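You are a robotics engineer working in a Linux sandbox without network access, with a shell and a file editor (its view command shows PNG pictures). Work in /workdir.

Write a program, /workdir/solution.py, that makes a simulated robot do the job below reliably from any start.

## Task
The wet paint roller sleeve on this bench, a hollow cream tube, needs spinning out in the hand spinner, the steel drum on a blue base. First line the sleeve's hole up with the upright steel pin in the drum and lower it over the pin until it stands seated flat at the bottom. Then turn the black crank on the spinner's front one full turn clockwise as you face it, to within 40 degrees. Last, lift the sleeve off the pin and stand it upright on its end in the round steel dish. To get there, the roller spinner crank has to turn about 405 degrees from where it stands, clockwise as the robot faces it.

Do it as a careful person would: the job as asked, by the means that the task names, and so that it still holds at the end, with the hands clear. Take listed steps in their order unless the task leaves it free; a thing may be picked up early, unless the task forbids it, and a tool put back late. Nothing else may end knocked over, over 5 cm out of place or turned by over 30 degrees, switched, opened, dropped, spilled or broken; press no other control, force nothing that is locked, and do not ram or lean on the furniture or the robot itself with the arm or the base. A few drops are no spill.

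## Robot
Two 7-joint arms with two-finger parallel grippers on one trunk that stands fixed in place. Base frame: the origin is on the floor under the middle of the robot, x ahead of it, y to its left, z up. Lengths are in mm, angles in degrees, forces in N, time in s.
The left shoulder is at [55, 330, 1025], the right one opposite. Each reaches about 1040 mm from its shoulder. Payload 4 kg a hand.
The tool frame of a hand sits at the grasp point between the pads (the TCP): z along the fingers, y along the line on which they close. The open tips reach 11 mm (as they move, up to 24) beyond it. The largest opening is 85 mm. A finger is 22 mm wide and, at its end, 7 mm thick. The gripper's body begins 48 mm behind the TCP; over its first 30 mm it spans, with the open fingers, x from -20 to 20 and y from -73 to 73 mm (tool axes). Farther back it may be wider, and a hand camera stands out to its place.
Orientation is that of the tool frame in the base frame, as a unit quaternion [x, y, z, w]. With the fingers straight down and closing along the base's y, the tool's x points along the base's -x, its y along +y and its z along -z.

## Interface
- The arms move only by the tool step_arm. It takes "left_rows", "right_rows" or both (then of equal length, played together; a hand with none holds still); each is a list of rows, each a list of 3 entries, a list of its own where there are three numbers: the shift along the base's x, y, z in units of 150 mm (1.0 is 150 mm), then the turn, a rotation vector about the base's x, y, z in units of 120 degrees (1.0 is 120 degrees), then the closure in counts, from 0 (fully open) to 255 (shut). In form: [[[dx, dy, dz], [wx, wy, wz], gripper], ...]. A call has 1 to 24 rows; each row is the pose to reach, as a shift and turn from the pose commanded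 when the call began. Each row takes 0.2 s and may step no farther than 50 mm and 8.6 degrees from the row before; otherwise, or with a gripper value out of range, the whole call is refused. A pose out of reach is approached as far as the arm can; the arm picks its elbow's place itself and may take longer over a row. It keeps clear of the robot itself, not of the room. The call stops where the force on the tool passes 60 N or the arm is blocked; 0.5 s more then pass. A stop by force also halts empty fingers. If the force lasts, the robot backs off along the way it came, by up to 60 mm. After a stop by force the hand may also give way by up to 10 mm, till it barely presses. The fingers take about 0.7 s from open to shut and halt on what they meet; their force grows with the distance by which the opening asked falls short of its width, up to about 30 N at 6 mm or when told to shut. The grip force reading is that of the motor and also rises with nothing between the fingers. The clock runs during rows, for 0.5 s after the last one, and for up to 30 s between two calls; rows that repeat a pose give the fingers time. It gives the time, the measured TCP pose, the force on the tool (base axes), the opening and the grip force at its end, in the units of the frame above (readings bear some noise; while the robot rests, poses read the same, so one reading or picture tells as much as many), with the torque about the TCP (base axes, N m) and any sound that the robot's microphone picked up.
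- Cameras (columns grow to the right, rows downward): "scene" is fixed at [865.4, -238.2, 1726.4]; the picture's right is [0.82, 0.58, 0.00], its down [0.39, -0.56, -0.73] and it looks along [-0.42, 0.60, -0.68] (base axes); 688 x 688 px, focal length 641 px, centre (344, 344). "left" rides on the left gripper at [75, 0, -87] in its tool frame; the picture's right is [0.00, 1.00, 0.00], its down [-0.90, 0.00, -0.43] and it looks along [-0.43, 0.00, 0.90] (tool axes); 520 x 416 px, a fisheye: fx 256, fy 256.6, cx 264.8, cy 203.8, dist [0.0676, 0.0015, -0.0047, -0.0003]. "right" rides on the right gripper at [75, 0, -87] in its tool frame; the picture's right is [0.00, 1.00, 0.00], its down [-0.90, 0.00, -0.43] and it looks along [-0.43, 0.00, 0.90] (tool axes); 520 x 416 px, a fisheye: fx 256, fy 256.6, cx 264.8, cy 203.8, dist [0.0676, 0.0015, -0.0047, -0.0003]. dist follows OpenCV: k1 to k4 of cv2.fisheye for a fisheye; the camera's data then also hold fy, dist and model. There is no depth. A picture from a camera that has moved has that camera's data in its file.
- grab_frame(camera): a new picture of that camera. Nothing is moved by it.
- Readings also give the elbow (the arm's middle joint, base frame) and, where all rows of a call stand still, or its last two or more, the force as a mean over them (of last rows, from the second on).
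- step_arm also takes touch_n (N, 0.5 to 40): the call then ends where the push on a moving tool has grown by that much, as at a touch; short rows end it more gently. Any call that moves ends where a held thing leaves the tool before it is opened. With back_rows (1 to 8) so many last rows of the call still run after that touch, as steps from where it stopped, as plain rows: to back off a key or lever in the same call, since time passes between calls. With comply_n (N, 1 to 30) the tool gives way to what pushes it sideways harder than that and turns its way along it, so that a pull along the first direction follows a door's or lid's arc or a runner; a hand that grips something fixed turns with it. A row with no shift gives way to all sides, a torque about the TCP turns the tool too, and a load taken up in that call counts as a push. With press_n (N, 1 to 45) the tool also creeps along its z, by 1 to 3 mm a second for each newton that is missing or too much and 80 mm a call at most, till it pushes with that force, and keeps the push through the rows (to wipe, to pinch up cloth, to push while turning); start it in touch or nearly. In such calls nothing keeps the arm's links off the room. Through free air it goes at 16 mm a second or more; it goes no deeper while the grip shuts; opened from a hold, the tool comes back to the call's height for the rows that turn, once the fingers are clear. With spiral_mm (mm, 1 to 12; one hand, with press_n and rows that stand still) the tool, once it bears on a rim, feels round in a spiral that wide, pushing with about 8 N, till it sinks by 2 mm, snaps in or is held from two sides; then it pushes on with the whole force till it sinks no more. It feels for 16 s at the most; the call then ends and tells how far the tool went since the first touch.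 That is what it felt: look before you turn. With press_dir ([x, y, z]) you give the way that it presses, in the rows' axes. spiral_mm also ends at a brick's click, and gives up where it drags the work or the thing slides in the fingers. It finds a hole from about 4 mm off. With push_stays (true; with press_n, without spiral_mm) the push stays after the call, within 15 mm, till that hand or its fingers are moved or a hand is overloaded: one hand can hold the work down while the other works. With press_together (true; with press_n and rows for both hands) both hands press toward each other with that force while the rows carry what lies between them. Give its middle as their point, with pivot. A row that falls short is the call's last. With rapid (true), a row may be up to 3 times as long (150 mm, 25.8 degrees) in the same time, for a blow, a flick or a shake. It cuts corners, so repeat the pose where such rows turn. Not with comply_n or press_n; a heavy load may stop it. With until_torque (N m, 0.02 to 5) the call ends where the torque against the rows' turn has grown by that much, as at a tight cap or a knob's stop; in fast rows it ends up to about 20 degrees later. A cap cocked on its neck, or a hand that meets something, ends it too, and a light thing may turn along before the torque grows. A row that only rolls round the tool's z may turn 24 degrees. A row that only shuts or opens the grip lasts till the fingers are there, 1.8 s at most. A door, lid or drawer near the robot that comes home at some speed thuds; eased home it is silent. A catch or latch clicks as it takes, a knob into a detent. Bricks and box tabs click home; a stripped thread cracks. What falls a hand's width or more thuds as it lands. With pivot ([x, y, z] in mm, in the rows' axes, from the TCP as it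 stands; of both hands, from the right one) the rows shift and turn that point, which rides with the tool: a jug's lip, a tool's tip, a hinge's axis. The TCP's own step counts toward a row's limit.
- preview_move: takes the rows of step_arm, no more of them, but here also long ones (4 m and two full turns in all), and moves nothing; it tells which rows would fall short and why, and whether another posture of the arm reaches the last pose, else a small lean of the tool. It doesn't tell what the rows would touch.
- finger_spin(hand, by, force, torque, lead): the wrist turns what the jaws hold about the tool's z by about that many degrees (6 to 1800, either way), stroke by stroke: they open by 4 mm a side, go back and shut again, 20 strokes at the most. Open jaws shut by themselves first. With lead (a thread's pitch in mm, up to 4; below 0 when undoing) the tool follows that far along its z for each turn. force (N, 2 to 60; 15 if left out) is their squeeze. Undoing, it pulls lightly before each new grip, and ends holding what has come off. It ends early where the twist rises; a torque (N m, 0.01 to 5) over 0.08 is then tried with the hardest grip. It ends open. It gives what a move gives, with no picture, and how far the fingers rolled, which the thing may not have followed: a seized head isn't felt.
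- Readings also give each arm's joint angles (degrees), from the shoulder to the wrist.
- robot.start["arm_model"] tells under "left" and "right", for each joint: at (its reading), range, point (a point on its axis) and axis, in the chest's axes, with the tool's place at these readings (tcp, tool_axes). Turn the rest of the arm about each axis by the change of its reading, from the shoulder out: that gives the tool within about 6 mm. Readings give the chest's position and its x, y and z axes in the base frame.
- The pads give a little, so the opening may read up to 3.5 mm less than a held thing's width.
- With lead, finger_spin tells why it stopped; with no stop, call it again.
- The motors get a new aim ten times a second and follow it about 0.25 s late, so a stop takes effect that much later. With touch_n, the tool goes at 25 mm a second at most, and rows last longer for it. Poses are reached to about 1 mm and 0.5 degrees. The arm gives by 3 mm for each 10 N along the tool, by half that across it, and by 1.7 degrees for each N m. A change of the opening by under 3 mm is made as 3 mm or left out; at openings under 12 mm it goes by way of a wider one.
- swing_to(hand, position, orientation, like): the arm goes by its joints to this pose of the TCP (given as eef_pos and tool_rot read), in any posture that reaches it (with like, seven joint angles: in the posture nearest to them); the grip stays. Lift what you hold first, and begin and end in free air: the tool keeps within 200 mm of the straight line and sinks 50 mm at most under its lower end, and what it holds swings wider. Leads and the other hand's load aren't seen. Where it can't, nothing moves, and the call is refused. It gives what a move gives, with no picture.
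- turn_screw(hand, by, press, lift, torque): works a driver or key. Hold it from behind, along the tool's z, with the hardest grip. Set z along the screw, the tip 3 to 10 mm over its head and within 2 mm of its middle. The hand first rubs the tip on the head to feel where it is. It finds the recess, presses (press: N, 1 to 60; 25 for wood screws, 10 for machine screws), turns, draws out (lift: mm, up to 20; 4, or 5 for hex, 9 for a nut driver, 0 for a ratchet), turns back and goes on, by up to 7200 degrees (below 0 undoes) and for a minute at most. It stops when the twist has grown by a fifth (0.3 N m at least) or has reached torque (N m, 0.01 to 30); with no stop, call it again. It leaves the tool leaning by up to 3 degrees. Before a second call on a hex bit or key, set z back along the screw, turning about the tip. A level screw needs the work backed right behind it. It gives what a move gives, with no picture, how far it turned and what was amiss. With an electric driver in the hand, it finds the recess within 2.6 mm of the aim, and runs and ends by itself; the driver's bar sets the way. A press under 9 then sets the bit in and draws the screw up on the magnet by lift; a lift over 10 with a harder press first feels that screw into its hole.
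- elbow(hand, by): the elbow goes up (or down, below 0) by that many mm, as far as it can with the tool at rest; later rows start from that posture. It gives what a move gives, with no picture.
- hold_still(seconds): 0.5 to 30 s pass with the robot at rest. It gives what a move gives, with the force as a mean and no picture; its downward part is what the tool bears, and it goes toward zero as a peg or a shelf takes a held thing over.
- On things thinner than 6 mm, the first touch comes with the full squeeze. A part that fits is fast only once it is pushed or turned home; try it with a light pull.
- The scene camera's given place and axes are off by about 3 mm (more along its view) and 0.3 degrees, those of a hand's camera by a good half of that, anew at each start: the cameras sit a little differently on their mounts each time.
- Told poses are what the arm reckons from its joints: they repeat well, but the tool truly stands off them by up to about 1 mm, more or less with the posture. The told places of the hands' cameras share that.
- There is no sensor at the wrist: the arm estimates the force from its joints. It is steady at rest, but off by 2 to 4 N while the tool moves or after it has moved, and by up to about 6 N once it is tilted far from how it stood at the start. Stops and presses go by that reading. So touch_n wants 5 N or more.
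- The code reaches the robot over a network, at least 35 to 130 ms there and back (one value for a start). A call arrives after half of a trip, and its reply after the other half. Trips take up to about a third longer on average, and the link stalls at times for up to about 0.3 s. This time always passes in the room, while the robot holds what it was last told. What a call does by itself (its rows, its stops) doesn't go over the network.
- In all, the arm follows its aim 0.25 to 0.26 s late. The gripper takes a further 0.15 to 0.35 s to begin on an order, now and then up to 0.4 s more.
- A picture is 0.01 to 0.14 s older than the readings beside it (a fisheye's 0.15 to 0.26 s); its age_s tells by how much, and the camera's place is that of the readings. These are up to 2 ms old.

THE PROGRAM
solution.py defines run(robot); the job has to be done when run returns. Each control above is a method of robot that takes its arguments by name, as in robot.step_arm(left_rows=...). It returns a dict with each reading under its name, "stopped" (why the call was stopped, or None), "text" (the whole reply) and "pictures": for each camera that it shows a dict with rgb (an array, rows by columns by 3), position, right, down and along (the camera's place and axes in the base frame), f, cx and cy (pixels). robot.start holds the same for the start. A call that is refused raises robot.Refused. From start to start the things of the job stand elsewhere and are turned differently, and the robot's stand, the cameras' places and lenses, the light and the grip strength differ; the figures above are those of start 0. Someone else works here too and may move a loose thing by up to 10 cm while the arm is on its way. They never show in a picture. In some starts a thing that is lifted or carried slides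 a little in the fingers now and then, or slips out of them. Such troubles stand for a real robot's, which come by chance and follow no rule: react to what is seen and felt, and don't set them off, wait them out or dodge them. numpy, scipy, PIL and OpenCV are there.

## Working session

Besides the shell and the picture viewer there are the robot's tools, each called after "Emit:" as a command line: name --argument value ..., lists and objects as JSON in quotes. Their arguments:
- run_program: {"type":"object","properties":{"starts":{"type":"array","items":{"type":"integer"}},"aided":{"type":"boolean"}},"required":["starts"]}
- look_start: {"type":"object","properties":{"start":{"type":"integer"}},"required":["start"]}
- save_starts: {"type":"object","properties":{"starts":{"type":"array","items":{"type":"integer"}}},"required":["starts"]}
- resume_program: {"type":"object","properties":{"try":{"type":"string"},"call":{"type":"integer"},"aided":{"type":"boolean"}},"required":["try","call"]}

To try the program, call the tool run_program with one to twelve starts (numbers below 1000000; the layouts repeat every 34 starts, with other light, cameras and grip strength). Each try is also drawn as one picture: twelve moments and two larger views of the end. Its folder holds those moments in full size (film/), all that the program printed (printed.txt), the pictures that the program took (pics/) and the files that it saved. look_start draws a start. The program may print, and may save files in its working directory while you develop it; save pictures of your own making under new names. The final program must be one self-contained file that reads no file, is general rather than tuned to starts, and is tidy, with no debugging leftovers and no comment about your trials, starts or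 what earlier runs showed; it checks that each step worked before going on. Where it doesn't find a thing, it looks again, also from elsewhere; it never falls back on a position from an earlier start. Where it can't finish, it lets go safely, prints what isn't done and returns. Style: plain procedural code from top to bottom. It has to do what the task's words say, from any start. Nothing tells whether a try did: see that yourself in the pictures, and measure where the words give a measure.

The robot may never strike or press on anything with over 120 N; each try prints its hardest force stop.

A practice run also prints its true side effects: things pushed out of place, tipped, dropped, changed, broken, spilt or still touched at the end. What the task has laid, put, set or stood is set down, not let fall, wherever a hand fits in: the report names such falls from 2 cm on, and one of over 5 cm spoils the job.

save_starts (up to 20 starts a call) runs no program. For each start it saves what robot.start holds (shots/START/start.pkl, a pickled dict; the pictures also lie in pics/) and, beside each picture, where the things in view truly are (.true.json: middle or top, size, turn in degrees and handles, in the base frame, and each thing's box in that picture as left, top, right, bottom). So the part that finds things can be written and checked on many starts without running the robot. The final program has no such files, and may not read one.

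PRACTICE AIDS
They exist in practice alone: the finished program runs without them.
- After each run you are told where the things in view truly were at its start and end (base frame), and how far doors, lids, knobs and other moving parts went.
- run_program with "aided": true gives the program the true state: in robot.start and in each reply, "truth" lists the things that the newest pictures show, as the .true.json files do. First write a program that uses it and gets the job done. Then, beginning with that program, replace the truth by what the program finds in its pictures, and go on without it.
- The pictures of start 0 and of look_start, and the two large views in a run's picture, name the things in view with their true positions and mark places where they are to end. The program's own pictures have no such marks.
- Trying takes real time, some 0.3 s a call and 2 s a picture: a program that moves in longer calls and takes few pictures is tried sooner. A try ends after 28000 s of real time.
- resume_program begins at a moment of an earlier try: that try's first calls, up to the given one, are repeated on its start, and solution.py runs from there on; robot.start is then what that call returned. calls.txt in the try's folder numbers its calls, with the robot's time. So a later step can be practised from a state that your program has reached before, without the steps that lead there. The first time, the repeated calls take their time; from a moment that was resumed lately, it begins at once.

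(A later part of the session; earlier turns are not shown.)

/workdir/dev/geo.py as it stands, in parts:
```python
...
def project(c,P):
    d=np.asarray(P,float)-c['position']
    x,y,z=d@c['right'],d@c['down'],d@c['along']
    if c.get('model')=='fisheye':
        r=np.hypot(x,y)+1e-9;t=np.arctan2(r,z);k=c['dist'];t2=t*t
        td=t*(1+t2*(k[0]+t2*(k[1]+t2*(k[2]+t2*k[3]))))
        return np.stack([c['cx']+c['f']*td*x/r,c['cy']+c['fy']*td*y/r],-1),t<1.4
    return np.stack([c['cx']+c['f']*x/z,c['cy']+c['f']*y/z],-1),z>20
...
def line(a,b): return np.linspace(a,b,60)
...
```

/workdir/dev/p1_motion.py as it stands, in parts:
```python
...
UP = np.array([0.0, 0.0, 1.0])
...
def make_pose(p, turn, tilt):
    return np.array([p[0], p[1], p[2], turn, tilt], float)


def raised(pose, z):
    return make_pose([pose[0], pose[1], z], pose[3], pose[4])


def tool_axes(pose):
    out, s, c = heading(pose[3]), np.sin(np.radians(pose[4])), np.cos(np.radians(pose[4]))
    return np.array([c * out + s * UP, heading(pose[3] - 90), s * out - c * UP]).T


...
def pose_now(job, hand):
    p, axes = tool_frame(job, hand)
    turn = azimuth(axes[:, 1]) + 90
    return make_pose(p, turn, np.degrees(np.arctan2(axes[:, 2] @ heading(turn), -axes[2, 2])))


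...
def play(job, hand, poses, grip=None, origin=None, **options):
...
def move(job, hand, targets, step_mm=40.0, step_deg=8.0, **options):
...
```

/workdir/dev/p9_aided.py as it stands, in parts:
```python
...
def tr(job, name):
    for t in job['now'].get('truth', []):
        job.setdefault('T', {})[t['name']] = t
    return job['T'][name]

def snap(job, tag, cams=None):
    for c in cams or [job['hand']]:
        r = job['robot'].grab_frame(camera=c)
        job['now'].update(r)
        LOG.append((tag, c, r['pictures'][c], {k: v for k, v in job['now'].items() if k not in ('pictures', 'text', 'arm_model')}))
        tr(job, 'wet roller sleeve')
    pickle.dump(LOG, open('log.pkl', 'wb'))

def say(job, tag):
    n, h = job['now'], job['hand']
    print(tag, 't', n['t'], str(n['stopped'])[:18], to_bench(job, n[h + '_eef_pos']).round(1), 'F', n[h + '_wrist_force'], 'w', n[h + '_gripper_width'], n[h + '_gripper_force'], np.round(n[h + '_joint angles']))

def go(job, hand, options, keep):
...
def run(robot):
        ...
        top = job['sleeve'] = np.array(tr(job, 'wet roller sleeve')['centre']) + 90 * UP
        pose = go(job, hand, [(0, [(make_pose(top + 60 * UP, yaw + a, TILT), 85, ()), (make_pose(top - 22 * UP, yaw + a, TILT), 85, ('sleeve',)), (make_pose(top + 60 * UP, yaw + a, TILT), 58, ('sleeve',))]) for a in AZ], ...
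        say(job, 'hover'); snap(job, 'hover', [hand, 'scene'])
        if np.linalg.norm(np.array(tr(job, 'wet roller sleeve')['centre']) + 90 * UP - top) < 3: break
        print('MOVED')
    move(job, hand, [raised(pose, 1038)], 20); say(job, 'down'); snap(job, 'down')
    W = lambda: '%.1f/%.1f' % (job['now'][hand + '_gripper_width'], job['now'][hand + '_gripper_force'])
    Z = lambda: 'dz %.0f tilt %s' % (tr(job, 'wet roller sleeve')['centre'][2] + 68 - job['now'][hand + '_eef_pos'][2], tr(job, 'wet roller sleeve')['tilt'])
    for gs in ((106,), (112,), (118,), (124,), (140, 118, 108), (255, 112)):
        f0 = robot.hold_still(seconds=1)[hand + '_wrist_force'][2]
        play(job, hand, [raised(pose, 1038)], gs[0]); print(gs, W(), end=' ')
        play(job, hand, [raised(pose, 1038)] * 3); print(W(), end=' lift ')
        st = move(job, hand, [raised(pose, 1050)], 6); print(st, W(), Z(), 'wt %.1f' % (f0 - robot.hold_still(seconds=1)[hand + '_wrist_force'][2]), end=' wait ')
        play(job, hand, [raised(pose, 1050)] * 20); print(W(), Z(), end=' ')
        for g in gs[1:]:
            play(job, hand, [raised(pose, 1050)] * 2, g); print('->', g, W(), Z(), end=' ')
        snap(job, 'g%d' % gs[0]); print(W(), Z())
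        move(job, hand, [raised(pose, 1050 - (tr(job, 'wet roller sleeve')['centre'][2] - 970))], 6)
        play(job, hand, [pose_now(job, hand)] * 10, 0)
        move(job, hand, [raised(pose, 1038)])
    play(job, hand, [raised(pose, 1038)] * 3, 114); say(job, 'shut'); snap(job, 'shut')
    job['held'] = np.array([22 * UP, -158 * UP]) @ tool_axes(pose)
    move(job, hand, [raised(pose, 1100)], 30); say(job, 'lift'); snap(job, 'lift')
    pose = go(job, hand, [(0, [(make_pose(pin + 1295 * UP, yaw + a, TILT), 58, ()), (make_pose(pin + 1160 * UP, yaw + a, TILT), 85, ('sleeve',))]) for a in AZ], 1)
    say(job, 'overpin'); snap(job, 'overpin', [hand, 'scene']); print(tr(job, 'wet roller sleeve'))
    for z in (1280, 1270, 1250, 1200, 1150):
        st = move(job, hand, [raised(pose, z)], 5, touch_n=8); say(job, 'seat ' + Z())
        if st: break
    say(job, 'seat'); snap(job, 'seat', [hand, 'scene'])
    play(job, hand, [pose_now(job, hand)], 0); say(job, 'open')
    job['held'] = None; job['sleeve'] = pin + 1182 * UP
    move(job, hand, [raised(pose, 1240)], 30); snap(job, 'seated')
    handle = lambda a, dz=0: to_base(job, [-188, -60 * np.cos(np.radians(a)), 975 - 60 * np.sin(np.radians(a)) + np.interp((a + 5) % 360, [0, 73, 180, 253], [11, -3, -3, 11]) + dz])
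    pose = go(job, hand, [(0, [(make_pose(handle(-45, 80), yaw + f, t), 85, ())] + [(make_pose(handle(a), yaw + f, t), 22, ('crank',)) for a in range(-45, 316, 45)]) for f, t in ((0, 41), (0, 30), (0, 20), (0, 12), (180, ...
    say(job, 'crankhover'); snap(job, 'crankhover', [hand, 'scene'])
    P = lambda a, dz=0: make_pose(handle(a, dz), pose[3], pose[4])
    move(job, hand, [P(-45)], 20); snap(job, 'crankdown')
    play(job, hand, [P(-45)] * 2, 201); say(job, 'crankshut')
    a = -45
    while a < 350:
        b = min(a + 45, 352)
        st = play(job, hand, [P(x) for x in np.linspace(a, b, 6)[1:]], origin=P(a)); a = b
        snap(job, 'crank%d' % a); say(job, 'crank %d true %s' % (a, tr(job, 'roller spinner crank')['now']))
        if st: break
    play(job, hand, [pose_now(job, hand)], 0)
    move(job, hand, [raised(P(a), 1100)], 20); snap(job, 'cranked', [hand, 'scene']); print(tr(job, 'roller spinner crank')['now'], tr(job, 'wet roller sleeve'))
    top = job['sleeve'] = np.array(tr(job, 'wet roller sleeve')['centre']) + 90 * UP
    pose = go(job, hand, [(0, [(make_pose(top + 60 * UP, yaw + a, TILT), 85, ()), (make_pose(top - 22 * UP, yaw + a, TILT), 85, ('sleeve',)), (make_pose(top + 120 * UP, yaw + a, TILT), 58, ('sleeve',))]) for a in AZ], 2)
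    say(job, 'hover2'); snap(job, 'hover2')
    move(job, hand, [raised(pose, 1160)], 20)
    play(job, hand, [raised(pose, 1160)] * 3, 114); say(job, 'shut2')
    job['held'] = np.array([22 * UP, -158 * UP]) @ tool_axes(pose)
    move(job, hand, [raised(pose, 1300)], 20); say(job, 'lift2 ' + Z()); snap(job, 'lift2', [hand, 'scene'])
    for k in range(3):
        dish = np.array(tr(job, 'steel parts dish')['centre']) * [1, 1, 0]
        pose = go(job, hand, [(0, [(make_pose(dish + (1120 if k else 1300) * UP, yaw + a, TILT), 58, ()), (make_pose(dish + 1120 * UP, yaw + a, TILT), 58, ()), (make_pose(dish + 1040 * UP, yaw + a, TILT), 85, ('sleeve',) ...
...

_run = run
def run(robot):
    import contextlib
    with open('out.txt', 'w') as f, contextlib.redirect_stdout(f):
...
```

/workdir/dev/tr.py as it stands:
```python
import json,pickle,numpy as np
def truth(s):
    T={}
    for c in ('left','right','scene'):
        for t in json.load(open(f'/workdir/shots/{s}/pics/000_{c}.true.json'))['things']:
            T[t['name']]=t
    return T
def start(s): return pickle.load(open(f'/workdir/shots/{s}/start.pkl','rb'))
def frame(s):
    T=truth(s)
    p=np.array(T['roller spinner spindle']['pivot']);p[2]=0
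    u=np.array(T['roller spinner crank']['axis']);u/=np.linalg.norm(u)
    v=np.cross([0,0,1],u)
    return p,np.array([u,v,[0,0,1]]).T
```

Emit:
run_program --starts '[1,27]' --aided true

```text
start 1: the program crashed; ended at 150 s after 113 calls; force stops 0; side effects: roller sleeve on the floor; roller sleeve was dropped, not set down; wet roller sleeve was let fall 115 cm into its place; picture: runs/007_start1/film.png
truly, at the start (base frame, mm): wet roller sleeve middle [653.0, -369.0, 970.0], turned -25.0 degrees; roller spinner spindle floor top [437.0, -522.0, 1002.0], turned -135.0 degrees; roller spinner crank middle [313.0, -431.0, 999.0], turned to -45.0 degrees (shut 0.0, open 360.0); steel parts dish middle [539.0, -156.0, 901.0], turned 40.0 degrees; roller spinner spindle middle [437.0, -522.0, 1039.0], turned to -180.0 degrees (shut 0.0, open 360.0); paint shaker stop button middle [610.0, -186.0, 1070.0], slid to -0.0 (shut 0.0, open 4.0); paint shaker start button middle [646.0, -151.0, 1070.0], slid to -0.0 (shut 0.0, open 4.0); barn red paint can middle [628.0, -34.0, 941.0], turned -135.0 degrees; paint shaker door middle [773.0, -21.0, 1131.0], turned to 0.0 degrees (shut 0.0, open 110.0)
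truly, at the end (base frame, mm): wet roller sleeve middle [373.0, -855.0, 27.0], turned 45.0 degrees; roller spinner spindle floor top [437.0, -522.0, 1002.0], turned -135.0 degrees; roller spinner crank middle [306.0, -438.0, 981.0], turned to 349.8 degrees (shut 0.0, open 360.0); steel parts dish middle [539.0, -156.0, 901.0], turned 40.0 degrees; roller spinner spindle middle [437.0, -522.0, 1039.0], turned to 1399.3 degrees (shut 0.0, open 360.0); paint shaker stop button middle [610.0, -186.0, 1070.0], slid to -0.0 (shut 0.0, open 4.0)
truly, parts that move: roller spinner crank turns from 0 (shut) to 360 (open) degrees: -45 at the start, -45 to 349.8 on the way, 349.8 at the end; roller spinner spindle turns from 0 (shut) to 360 (open) degrees: -180 at the start, -180 to 1399.3 on the way, 1399.3 at the end; paint shaker stop button slides from 0 (shut) to 4 (open) mm: -0 at the start, -0 to -0 on the way, -0 at the end; paint shaker start button slides from 0 (shut) to 4 (open) mm: -0 at the start, -0 to -0 on the way, -0 at the end; paint shaker door turns from 0 (shut) to 110 (open) degrees: 0 at the start, 0 to 0 on the way, 0 at the end
Traceback (most recent call last):
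  File "solution.py", line 353, in run
    _run(robot)
    ~~~~^^^^^^^
  File "solution.py", line 332, in run
    pose = go(job, hand, [(0, [(make_pose(top + 60 * UP, yaw + a, TILT), 85, ()), (make_pose(top - 22 * UP, yaw + a, TILT), 85, ('sleeve',)), (make_pose(top + 120 * UP, yaw + a, TILT), 58, ('sleeve',))]) for a in AZ], 2)
  File "solution.py", line 262, in go
    way = poses[:len(poses) - keep]
                 ~~~^^^^^^^
TypeError: object of type 'NoneType' has no len()

start 27: the program ran to its end; ended at 183 s after 133 calls; force stops 0; side effects: roller sleeve was dropped, not set down; wet roller sleeve was let fall 6 cm into its place; picture: runs/007_start27/film.png
truly, at the start (base frame, mm): wet roller sleeve middle [25.0, 828.0, 970.0], turned 160.0 degrees; roller spinner spindle floor top [260.0, 728.0, 1002.0], turned 0.0 degrees; roller spinner crank middle [284.0, 576.0, 999.0], turned to -45.0 degrees (shut 0.0, open 360.0); steel parts dish middle [26.0, 570.0, 901.0], turned -92.0 degrees; roller spinner spindle middle [260.0, 728.0, 1039.0], turned to -180.0 degrees (shut 0.0, open 360.0); paint shaker door middle [-332.0, 611.0, 1131.0], turned to 0.0 degrees (shut 0.0, open 110.0); barn red paint can middle [-220.0, 518.0, 941.0], turned 0.0 degrees
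truly, at the end (base frame, mm): wet roller sleeve middle [13.0, 831.0, 970.0], turned 159.0 degrees; roller spinner spindle floor top [260.0, 728.0, 1002.0], turned 0.0 degrees; roller spinner crank middle [293.0, 576.0, 981.0], turned to 349.3 degrees (shut 0.0, open 360.0); steel parts dish middle [26.0, 570.0, 901.0], turned -92.0 degrees; paint shaker stop button middle [-100.0, 613.0, 1070.0], slid to -0.0 (shut 0.0, open 4.0); paint shaker timer dial middle [-125.0, 603.0, 1160.0], turned to 0.0 degrees (shut 0.0, open 240.0); paint shaker start button middle [-150.0, 613.0, 1070.0], slid to -0.0 (shut 0.0, open 4.0); roller spinner spindle middle [260.0, 728.0, 1039.0], turned to 1397.1 degrees (shut 0.0, open 360.0); barn red paint can middle [-220.0, 518.0, 941.0], turned 0.0 degrees; paint shaker door middle [-332.0, 611.0, 1131.0], turned to 0.0 degrees (shut 0.0, open 110.0); sky blue paint can middle [-350.0, 518.0, 941.0], turned 0.0 degrees
truly, parts that move: roller spinner crank turns from 0 (shut) to 360 (open) degrees: -45 at the start, -45 to 349.3 on the way, 349.3 at the end; roller spinner spindle turns from 0 (shut) to 360 (open) degrees: -180 at the start, -180 to 1397.1 on the way, 1397.1 at the end; paint shaker door turns from 0 (shut) to 110 (open) degrees: 0 at the start, 0 to 0 on the way, 0 at the end; paint shaker timer dial turns from 0 (shut) to 240 (open) degrees: 0 at the start, 0 to 0 on the way, 0 at the end; paint shaker stop button slides from 0 (shut) to 4 (open) mm: -0 at the start, -0 to -0 on the way, -0 at the end; paint shaker start button slides from 0 (shut) to 4 (open) mm: -0 at the start, -0 to -0 on the way, -0 at the end
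```

```bash
cd /workdir/runs; for s in 1 27; do echo == $s; grep -v "^plan\|^{\|pinlook\|^hover\|^open\|^down\|^[0-9]" 007_start$s/out.txt | sed -E 's/ t [0-9.]+ / /; s/\[[-0-9. ]*\]$//; s/ +/ /g; s/None //'; done; head -12 007_start1/calls.txt | cut -c1-200
```

```text
== 1
(106,) 51.9/3.2 51.5/1.5 lift 51.1/1.7 dz -0 tilt 0 wt -0.4 wait 53.4/2.9 dz -12 tilt 1 53.4/2.9 dz -12 tilt 1
(112,) 49.9/3.7 49.5/3.9 lift 49.1/2.8 dz -2 tilt 1 wt 1.6 wait 49.1/3.2 dz -2 tilt 1 49.1/3.2 dz -2 tilt 1
(118,) 49.1/4.9 48.0/4.9 lift 48.0/4.0 dz -1 tilt 0 wt 1.3 wait 48.0/3.8 dz -1 tilt 0 48.0/3.8 dz -1 tilt 0
(124,) 47.6/7.0 46.4/6.0 lift 46.0/6.1 dz -2 tilt 0 wt 3.3 wait 46.0/4.6 dz -1 tilt 0 46.0/4.6 dz -1 tilt 0
(140, 118, 108) 43.7/9.6 42.9/9.4 lift 42.5/8.8 dz -2 tilt 0 wt 1.3 wait 42.5/8.7 dz -1 tilt 0 -> 118 47.6/3.3 dz -12 tilt 0 -> 108 47.6/3.0 dz -12 tilt 0 47.6/3.0 dz -12 tilt 0
(255, 112) 42.9/17.5 37.4/18.6 lift 40.6/1.0 dz -2 tilt 1 wt 4.3 wait 37.1/18.9 dz -3 tilt 1 -> 112 48.8/2.3 dz -12 tilt 0 48.8/2.3 dz -12 tilt 0
shut [ 44.2 261.4 1038.6] F [1.2, 1.8, -0.7] w 48.8 4.0 
lift [ 44.5 260.6 1099.3] F [-0.1, 0.1, -3.1] w 48.0 2.3 
overpin [ -0.6 0.2 1296.2] F [0.5, 1.5, 0.4] w 48.0 2.5 
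seat dz -6 tilt 2 stopped in row 3 ( [ 0.6 0.2 1295.5] F [-1.2, 1.1, -1.9] w 48.8 3.8 
seat stopped in row 3 ( [ 0.6 0.2 1295.5] F [-1.2, 1.1, -1.9] w 48.8 3.8 
crankhover [-188.6 -42.8 1108.2] F [0.0, 0.6, -0.1] w 85.0 0.0 
crankshut [-188.2 -42.6 1028.9] F [0.5, -2.0, 0.1] w 21.4 6.9 
crank 0 true -3.9 [-188.2 -59.8 985.7] F [2.4, -0.7, 1.5] w 21.4 8.1 
crank 45 true 44.0 [-188.4 -42.9 933.9] F [-1.9, -0.5, -0.2] w 21.4 8.6 
crank 90 true 90.1 [-188.7 0.1 911.3] F [-3.0, -2.1, -1.2] w 21.4 7.8 
crank 135 true 134.0 [-188.7 41.9 929.2] F [-3.6, -2.7, -0.8] w 21.4 8.1 
crank 180 true 175.6 [-188.9 59.9 972.2] F [-1.7, 0.9, -2.7] w 21.4 8.1 
crank 225 true 223.3 [-188.8 44. 1024.5] F [-0.1, 3.9, -1.1] w 21.4 8.6 
crank 270 true 268.0 [-187.8 2.1 1048. ] F [2.8, 4.8, -1.2] w 21.8 9.2 
crank 315 true 313.8 [-187.9 -41.5 1028.8] F [3.2, 1.5, 0.5] w 21.4 8.8 
crank 352 true 349.7 [-188.4 -59.1 994.7] F [1.8, 1.6, 0.6] w 21.1 8.2 
== 27
(106,) 50.4/2.5 50.4/2.5 lift 50.0/1.2 dz -0 tilt 1 wt 1.9 wait 50.0/1.6 dz -1 tilt 0 50.0/1.6 dz -1 tilt 0
(112,) 49.1/2.7 48.3/3.7 lift 48.1/3.3 dz -0 tilt 0 wt 2.1 wait 48.1/1.8 dz -0 tilt 1 48.1/1.8 dz -0 tilt 1
(118,) 47.7/4.3 46.4/3.9 lift stopped in row 2 (left hand): the held thing left the tool; the commanded pose is now the measured one 47.2/3.9 dz -10 tilt 1 wt -2.1 wait 44.7/15.9 dz -13 tilt 0 44.7/15.9 dz -13 tilt 0
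(124,) 44.1/7.2 47.7/2.4 lift 44.7/4.5 dz 1 tilt 2 wt 3.8 wait 44.7/4.5 dz 2 tilt 2 44.7/4.5 dz 2 tilt 2
(140, 118, 108) 42.4/9.7 41.2/9.3 lift 41.2/9.9 dz -2 tilt 1 wt -0.9 wait 41.2/9.6 dz -2 tilt 1 -> 118 47.2/3.5 dz -13 tilt 0 -> 108 49.1/1.7 dz -11 tilt 0 49.1/1.7 dz -11 tilt 0
(255, 112) 38.4/21.1 36.3/23.1 lift 36.3/23.2 dz -2 tilt 1 wt 0.4 wait 36.3/23.0 dz -2 tilt 1 -> 112 48.7/1.5 dz -12 tilt 0 48.7/1.5 dz -12 tilt 0
shut stopped in row 3 ( [ 99.5 234.8 1037.8] F [3.7, -1.6, -0.3] w 57.1 0.1 
lift [ 99.9 234.8 1100.8] F [4.4, -1.8, -1.5] w 46.4 0.0 
overpin [ -0.4 -0. 1294.7] F [-1.4, 0.4, -0.5] w 46.4 0.0 
seat dz -241 tilt 0 [ 1. 0.5 1279.4] F [2.4, -0.4, -0.1] w 46.4 0.2 
seat dz -232 tilt 0 [ -0.1 -0.7 1270.4] F [0.7, -1.5, 1.5] w 46.4 0.0 
seat dz -212 tilt 0 [ 0.2 0.3 1250.3] F [-0.1, -1.8, 3.6] w 46.4 0.0 
seat dz -162 tilt 0 [ -0.5 0.2 1199.5] F [1.0, 0.7, 1.2] w 46.4 0.2 
seat dz -112 tilt 0 [ 0.1 -0.1 1149.8] F [0.7, 0.8, 1.2] w 46.4 0.0 
seat [ 0.1 -0.1 1149.8] F [0.7, 0.8, 1.2] w 46.4 0.0 
crankhover [-187.2 -41.6 1108.4] F [-1.4, -2.3, 0.5] w 85.3 0.1 
crankshut [-188.4 -42.2 1028.1] F [1.3, -0.7, 2.6] w 21.6 13.4 
crank 0 true -4.1 [-188.2 -59.9 985.3] F [1.3, 1.0, 1.7] w 21.6 15.1 
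crank 45 true 43.6 [-188.2 -43.4 933.8] F [4.2, 1.8, 0.3] w 21.6 13.1 
crank 90 true 89.9 [-188.5 0.1 910.8] F [4.8, 0.0, 0.7] w 21.2 12.6 
crank 135 true 134.1 [-188.4 41.9 929. ] F [5.7, -0.8, -1.1] w 21.6 13.1 
crank 180 true 175.3 [-188.5 60. 971.2] F [6.5, -1.1, 0.1] w 21.6 13.1 
crank 225 true 223.4 [-188.6 43.7 1023. ] F [-2.0, -1.7, 0.4] w 21.6 13.6 
crank 270 true 269.4 [-188.2 0.6 1047.5] F [-4.0, -0.4, 0.7] w 22.1 15.1 
crank 315 true 314.3 [-187.7 -41.6 1029.4] F [-4.2, 0.6, 1.8] w 21.6 13.5 
crank 352 true 349.3 [-188. -58.9 994.6] F [-1.1, 0.4, 2.8] w 21.2 13.0 
shut2 [ 103. 246.8 1160.3] F [2.3, -3.3, -1.0] w 47.2 0.0 
lift2 dz -172 tilt 0 [ 103.4 247.4 1209.7] F [1.6, -1.3, -1.4] w 47.2 0.1 
overdish [-158.7 234.3 1120.8] F [4.2, -2.2, -1.6] w 47.2 0.1 
set dz 13 tilt 0 [-158.1 234.1 1025.2] F [5.0, -2.6, -0.3] w 47.2 0.1 
1 2.4 s step_arm
2 6.1 s step_arm
3 6.3 s grab_frame
4 6.4 s grab_frame
5 10.3 s step_arm
6 10.4 s grab_frame
7 10.5 s grab_frame
8 12.2 s step_arm
9 12.3 s grab_frame
10 14.0 s hold_still
11 15.3 s step_arm
12 16.6 s step_arm
```

```bash
cd /workdir/dev && cat > rect.py <<'E'
import sys,pickle,cv2,numpy as np,glob
from geo import project
def load(r): return pickle.load(open(glob.glob(f'/workdir/runs/{r}/log.pkl')[0],'rb'))
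def rect(p,c,half,k,R=np.eye(3)):
    g=np.arange(-half*k,half*k)/k;X,Y=np.meshgrid(g,g)
    P=np.stack([X,Y,0*X],-1)@R.T+c
    uv=project(p,P)[0].astype(np.float32)
    return cv2.remap(p['rgb'][:,:,::-1],uv[...,0],uv[...,1],cv2.INTER_CUBIC)
if __name__=='__main__':
  ims=[]
  for r,tags in (('007_start1',['down','g112','g118','g124','overpin','overpin-','pinlook-']),('005_start25',['lift','lift_','overpin-']),('007_start27',['g106','g112']),('006_start27',['lift_','overpin-','seated'])):
    L=load(r)
    for t in tags:
        tag,c,p,n=[l for l in L if l[0]==t.rstrip('-_') and l[1]!='scene'][0]
        T={x['name']:x for x in n['truth']}
        cc=np.array(T['wet roller sleeve']['centre'])+[0,0,90]
        if t.endswith('-'): cc=np.array(T['roller spinner spindle']['pivot']);cc[2]=1122
        if t.endswith('_'): cc[2]-=180
        r_=p['right'];R=np.array([r_,np.cross([0,0,-1],r_),[0,0,1]]).T
        im=rect(p,cc,38,5,R);im=(255*(im/255.)**0.6).astype(np.uint8)
        for x in range(-30,31,5): cv2.line(im,(190+5*x,186),(190+5*x,194+(x%10==0)*5),(0,255,0));cv2.line(im,(186,190+5*x),(194+(x%10==0)*5,190+5*x),(0,255,0))
        cv2.putText(im,t+' %.1f'%n[c+'_gripper_width'],(5,20),0,0.6,(0,255,255),2);ims.append(im)
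  cv2.imwrite('v.jpg',np.vstack([np.hstack(ims[i:i+5]) for i in range(0,15,5)]))
E
python3 rect.py
```

```text
(no output)
```

View /workdir/dev/v.jpg

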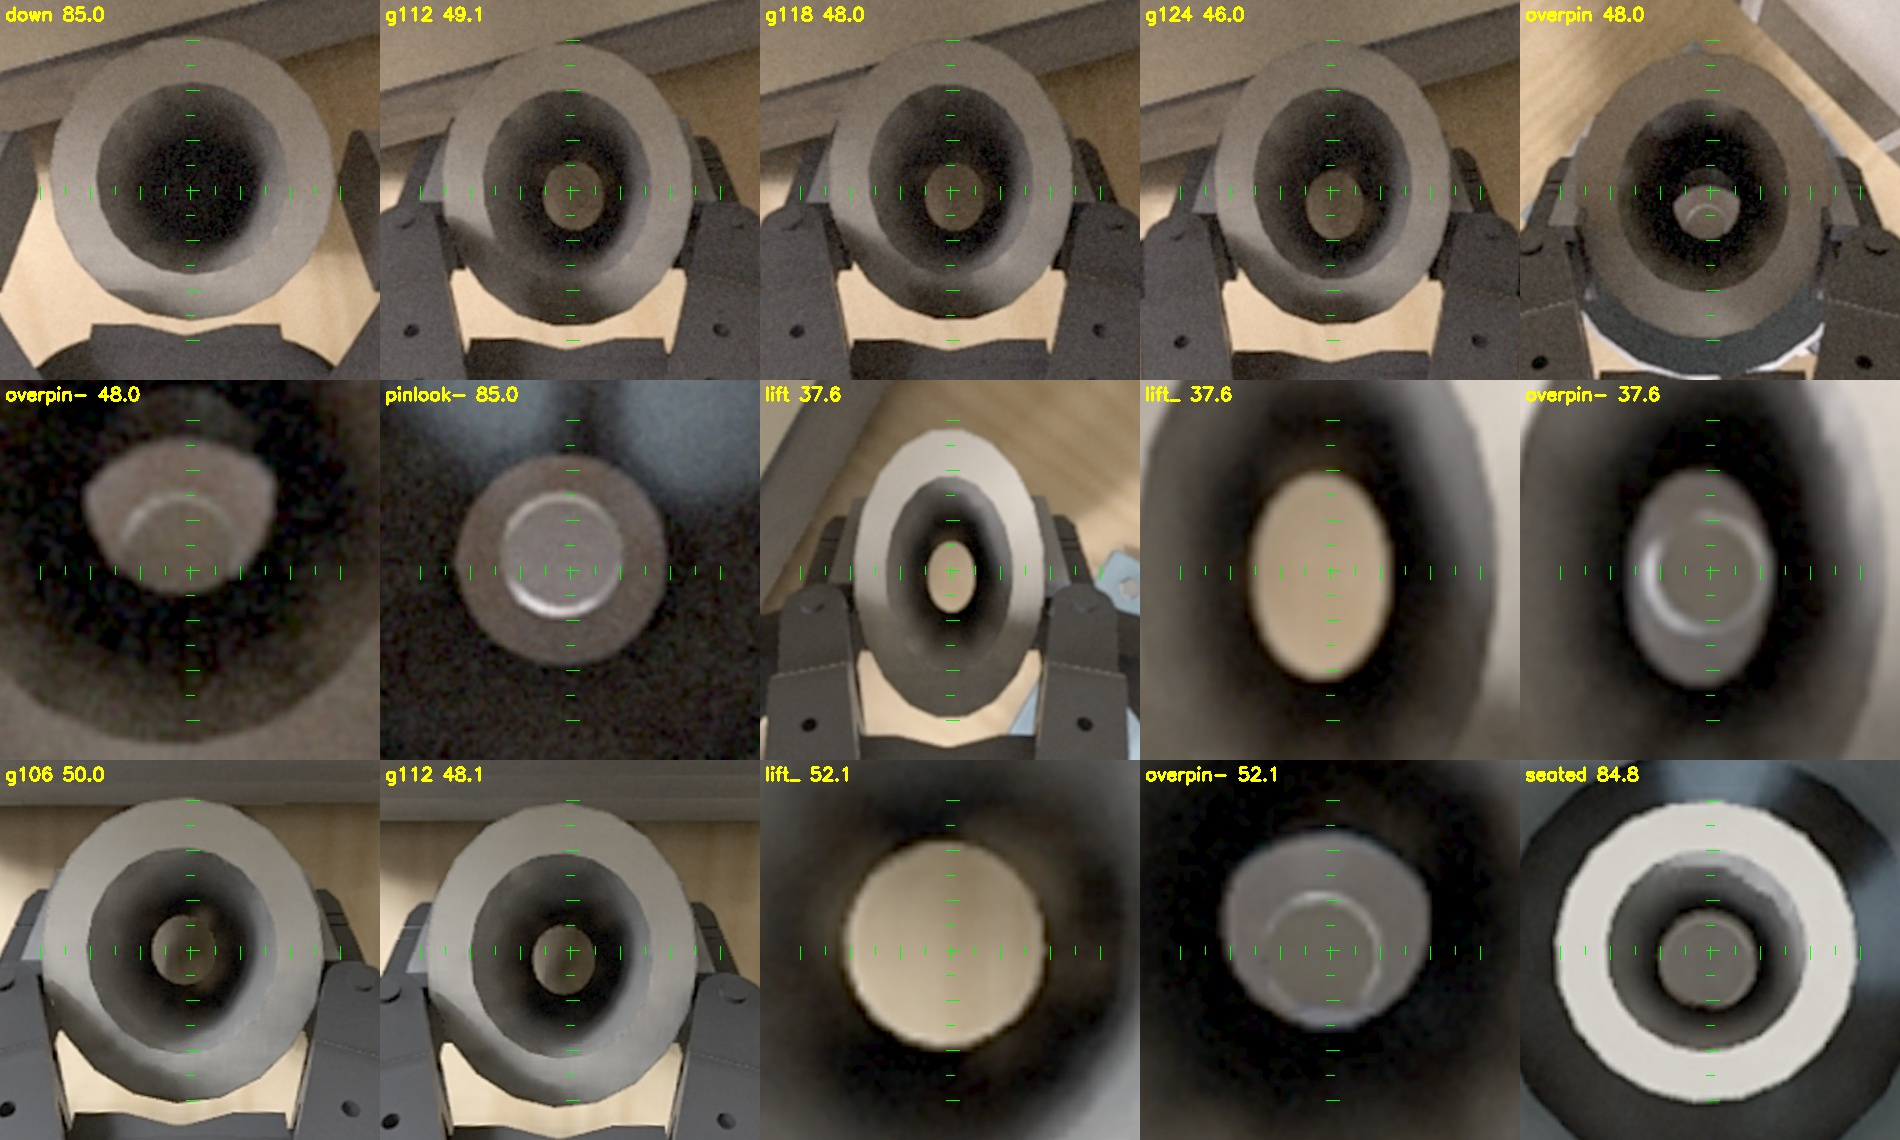

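```bash
cd /workdir/dev && python3 - <<'E'
s=open('p9_aided.py').read()
a=s.index("    for gs in ((106"); b=s.index("\n\n_run = run")
s=s[:a]+'''    play(job, hand, [raised(pose, 1038)] * 3, 114)
    job['held'] = np.array([22 * UP, -158 * UP]) @ tool_axes(pose)
    move(job, hand, [raised(pose, 1100)], 30); snap(job, 'lift')
    pose = go(job, hand, [(0, [(make_pose(pin + 1295 * UP, yaw + a, TILT), 58, ())]) for a in [0]], 0)
    snap(job, 'overpin')
    C = lambda: np.array(tr(job, 'wet roller sleeve')['centre'])
    def off(x, y, z):
        d = C() + 68 * UP - job['now'][hand + '_eef_pos']
        return make_pose(pin + [x, y, z] - d, yaw, TILT)
    for g in (114, 124, 136):
        if g != 114:
            move(job, hand, [make_pose(C() * [1, 0, 1] + [0, pin[1], 68], yaw, TILT)])
            play(job, hand, [pose_now(job, hand)] * 3, g); print('grip', g, W())
            move(job, hand, [off(0, 0, 1230)], 20); say(job, 'half')
            move(job, hand, [off(0, 0, 1295)], 20)
        for x, y in ((0, 0), (0, 2), (0, -2), (0, 4), (0, -4), (4, 0), (-4, 0), (6.5, 0), (-6.5, 0)):
            move(job, hand, [off(x, y, 1295)], 20); snap(job, 'o%d_%g_%g' % (g, x, y))
            st = move(job, hand, [raised(pose_now(job, hand), pose_now(job, hand)[2] - 35)], 3, touch_n=7)
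            say(job, 'g %d off %g %g ' % (g, x, y) + Z())
            move(job, hand, [raised(pose_now(job, hand), off(0, 0, 1295)[2])], 20)
        move(job, hand, [off(0, 0, 1295)], 20)
        move(job, hand, [off(0, 0, 1160)], 5, touch_n=15); say(job, 'seat ' + Z())
        play(job, hand, [pose_now(job, hand)] * 10, 0)
    move(job, hand, [make_pose(C() * [1, 0, 1] + [0, pin[1], 68], yaw, TILT)])
    for g in (110, 120, 130, 140, 150, 160):
        play(job, hand, [pose_now(job, hand)] * 6, g); print('onpin', g, W())
    play(job, hand, [pose_now(job, hand)] * 3, 0)
'''+s[b:]
open('p9_exp.py','w').write(s)
E
cat p1_motion.py p9_exp.py > ../solution.py
```

```text
(no output)
```

Emit:
run_program --starts '[25]' --aided true

```text
start 25: the program ran to its end; ended at 196 s after 150 calls; force stops 0; side effects: none; picture: runs/008_start25/film.png
truly, at the start (base frame, mm): wet roller sleeve middle [756.0, -44.0, 970.0], turned 76.0 degrees; roller spinner spindle floor top [678.0, -260.0, 1002.0], turned -90.0 degrees; roller spinner crank middle [526.0, -284.0, 999.0], turned to -45.0 degrees (shut 0.0, open 360.0); steel parts dish middle [515.0, -35.0, 901.0], turned 15.0 degrees; paint shaker timer dial middle [553.0, 125.0, 1160.0], turned to 0.0 degrees (shut 0.0, open 240.0); paint shaker stop button middle [563.0, 100.0, 1070.0], slid to -0.0 (shut 0.0, open 4.0); paint shaker start button middle [563.0, 150.0, 1070.0], slid to -0.0 (shut 0.0, open 4.0); paint shaker door middle [561.0, 332.0, 1131.0], turned to 0.0 degrees (shut 0.0, open 110.0); barn red paint can middle [468.0, 220.0, 941.0], turned -90.0 degrees; roller spinner spindle middle [678.0, -260.0, 1039.0], turned to -180.0 degrees (shut 0.0, open 360.0); paint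 shaker handle middle [738.0, 297.0, 1341.0], turned to 0.0 degrees (shut 0.0, open 1440.0); paint shaker clamp plate middle [738.0, 335.0, 1177.0], slid to 0.0 (shut 0.0, open 50.0); sky blue paint can middle [468.0, 350.0, 941.0], turned -90.0 degrees; paint shaker cradle middle [738.0, 335.0, 1084.0], slid to -0.0 (shut -12.0, open 12.0)
truly, at the end (base frame, mm): wet roller sleeve middle [677.0, -260.0, 1092.0], turned 68.0 degrees; roller spinner crank middle [526.0, -285.0, 997.0], turned to -42.0 degrees (shut 0.0, open 360.0); steel parts dish middle [515.0, -35.0, 901.0], turned 15.0 degrees; roller spinner spindle middle [678.0, -260.0, 1039.0], turned to -167.9 degrees (shut 0.0, open 360.0); paint shaker timer dial middle [553.0, 125.0, 1160.0], turned to 0.0 degrees (shut 0.0, open 240.0); paint shaker door middle [561.0, 332.0, 1131.0], turned to 0.0 degrees (shut 0.0, open 110.0); paint shaker stop button middle [563.0, 100.0, 1070.0], slid to -0.0 (shut 0.0, open 4.0); barn red paint can middle [468.0, 220.0, 941.0], turned -90.0 degrees; sky blue paint can middle [468.0, 350.0, 941.0], turned -90.0 degrees; scrubbing brush middle [1012.0, -117.0, 922.0], turned -90.0 degrees
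truly, parts that move: roller spinner crank turns from 0 (shut) to 360 (open) degrees: -45 at the start, -45 to -42 on the way, -42 at the end; paint shaker timer dial turns from 0 (shut) to 240 (open) degrees: 0 at the start, 0 to 0 on the way, 0 at the end; paint shaker stop button slides from 0 (shut) to 4 (open) mm: -0 at the start, -0 to -0 on the way, -0 at the end; paint shaker start button slides from 0 (shut) to 4 (open) mm: -0 at the start, -0 to -0 on the way, -0 at the end; paint shaker door turns from 0 (shut) to 110 (open) degrees: 0 at the start, 0 to 0 on the way, 0 at the end; roller spinner spindle turns from 0 (shut) to 360 (open) degrees: -180 at the start, -180 to -167.9 on the way, -167.9 at the end; paint shaker handle turns from 0 (shut) to 1440 (open) degrees: 0 at the start, 0 to 0 on the way, 0 at the end; paint shaker clamp plate slides from 0 (shut) to 50 (open) mm: 0 at the start, 0 to 0 on the way, 0 at the end
```

```bash
cd /workdir/runs; for s in 25; do grep -v "^plan\|^{\|pinlook\|^hover\|^open\|^down\|^[0-9]" 008_start$s/out.txt | sed -E 's/ t [0-9.]+ / /; s/\[[-0-9. ]*\]$//; s/ +/ /g; s/None //; s/stopped in row/STOP/'; done
```

```text
g 114 off 0 0 dz -4 tilt 1 [ 0.2 -0.4 1264. ] F [-2.3, 0.3, 1.3] w 48.8 4.5 
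g 114 off 0 2 dz -4 tilt 1 [ 1.2 2.7 1264.2] F [-2.4, 2.2, -0.5] w 48.5 4.3 
g 114 off 0 -2 dz -4 tilt 1 [ 0.2 -0.4 1265. ] F [-2.3, 1.8, -1.0] w 48.8 4.0 
g 114 off 0 4 dz -4 tilt 1 STOP 6 ( [ 0.3 4.3 1291.2] F [-0.9, 0.1, -0.7] w 48.5 4.0 
g 114 off 0 -4 dz -4 tilt 1 STOP 6 ( [ -0.3 -4.7 1291.7] F [-2.2, 0.7, 0.9] w 48.5 4.5 
g 114 off 4 0 dz -3 tilt 1 [ 3.6 0.4 1263.2] F [-1.7, 1.1, 0.1] w 48.8 4.5 
g 114 off -4 0 dz -3 tilt 1 [ -2.9 0.1 1263.1] F [-1.7, 1.5, -0.9] w 48.8 4.4 
g 114 off 6.5 0 dz -4 tilt 1 [ 7.5 0.1 1262.7] F [-1.6, 0.1, -0.3] w 48.5 4.0 
g 114 off -6.5 0 dz -3 tilt 1 STOP 5 ( [ -6.4 0.1 1291.4] F [-2.8, -0.9, -0.6] w 48.5 6.3 
seat dz -3 tilt 1 [ 0.6 -0.2 1163.1] F [-1.7, 0.6, -0.4] w 47.9 4.6 
grip 124 47.3/13.7
half [ -0.6 -0.7 1231.2] F [-1.3, 0.9, -0.6] w 45.2 7.1 
g 124 off 0 0 dz -4 tilt 0 [ -0.6 -0.4 1264. ] F [-2.3, 1.8, 0.0] w 45.2 7.6 
g 124 off 0 2 dz -4 tilt 1 [ 0. 2.2 1263.7] F [-1.1, -0.5, -0.5] w 45.2 7.2 
g 124 off 0 -2 dz -4 tilt 0 [ 0.1 -2.1 1264. ] F [-0.4, 1.0, 0.1] w 45.2 7.4 
g 124 off 0 4 dz -3 tilt 0 STOP 6 ( [ -1.7 3.6 1291.4] F [-0.4, 1.4, -0.1] w 45.2 7.8 
g 124 off 0 -4 dz -4 tilt 1 STOP 6 ( [ -0.5 -4.7 1290.8] F [-1.9, 0.3, 0.1] w 45.2 7.5 
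g 124 off 4 0 dz -3 tilt 1 [ 2.6 0.6 1263.3] F [-1.5, 0.6, -1.0] w 45.2 7.3 
g 124 off -4 0 dz -3 tilt 0 [ -4.1 -0.4 1264.2] F [-1.7, 0.8, 1.4] w 45.2 6.4 
g 124 off 6.5 0 dz -4 tilt 1 STOP 6 ( [ 5.2 0.5 1291.7] F [-0.6, -1.2, 0.8] w 45.2 7.6 
g 124 off -6.5 0 dz -4 tilt 1 [ -7. -0.4 1264. ] F [0.4, -0.6, 1.1] w 45.2 7.3 
seat dz -4 tilt 0 [ -0.2 -0.5 1167.2] F [-2.7, -0.3, 3.5] w 46.4 9.8 
grip 136 46.1/28.4
half [ 0. -0.1 1230.1] F [-0.3, 0.4, -1.1] w 42.0 9.8 
g 136 off 0 0 dz -7 tilt 0 [ -1.9 -0.7 1267.4] F [-2.0, -1.4, -0.4] w 42.0 9.6 
g 136 off 0 2 dz -8 tilt 1 STOP 6 ( [ -1.5 2.1 1295.8] F [0.5, 1.1, -0.2] w 42.0 9.5 
g 136 off 0 -2 dz -7 tilt 1 [ -0.8 -2.3 1268.4] F [-0.8, 0.6, -2.3] w 42.0 10.0 
g 136 off 0 4 dz -8 tilt 1 STOP 6 ( [ -1.4 3.1 1295.8] F [-3.3, 0.5, -0.3] w 42.0 9.9 
g 136 off 0 -4 dz -8 tilt 1 [ -1.8 -3.8 1268.1] F [-0.8, 1.6, -0.3] w 42.0 8.9 
g 136 off 4 0 dz -8 tilt 1 STOP 5 ( [ 2.5 -1.2 1295.8] F [-3.3, 0.8, 1.4] w 42.0 9.8 
g 136 off -4 0 dz -8 tilt 1 [ -5.2 -1.1 1269.3] F [-0.7, 1.4, -0.5] w 41.7 8.8 
g 136 off 6.5 0 dz -8 tilt 1 STOP 6 ( [ 5.5 -1. 1296.3] F [-2.0, -1.8, -0.6] w 41.7 8.7 
g 136 off -6.5 0 dz -8 tilt 1 [ -7.6 -1.1 1268.6] F [-1.2, -0.4, -1.5] w 41.7 8.1 
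seat dz -8 tilt 0 [ -2.4 -0.2 1171. ] F [0.1, 2.4, 6.8] w 43.5 15.2 
onpin 110 49.1/2.3
onpin 120 45.2/4.4
onpin 130 44.0/12.5
onpin 140 44.0/20.6
onpin 150 43.5/35.1
onpin 160 43.5/34.8
```

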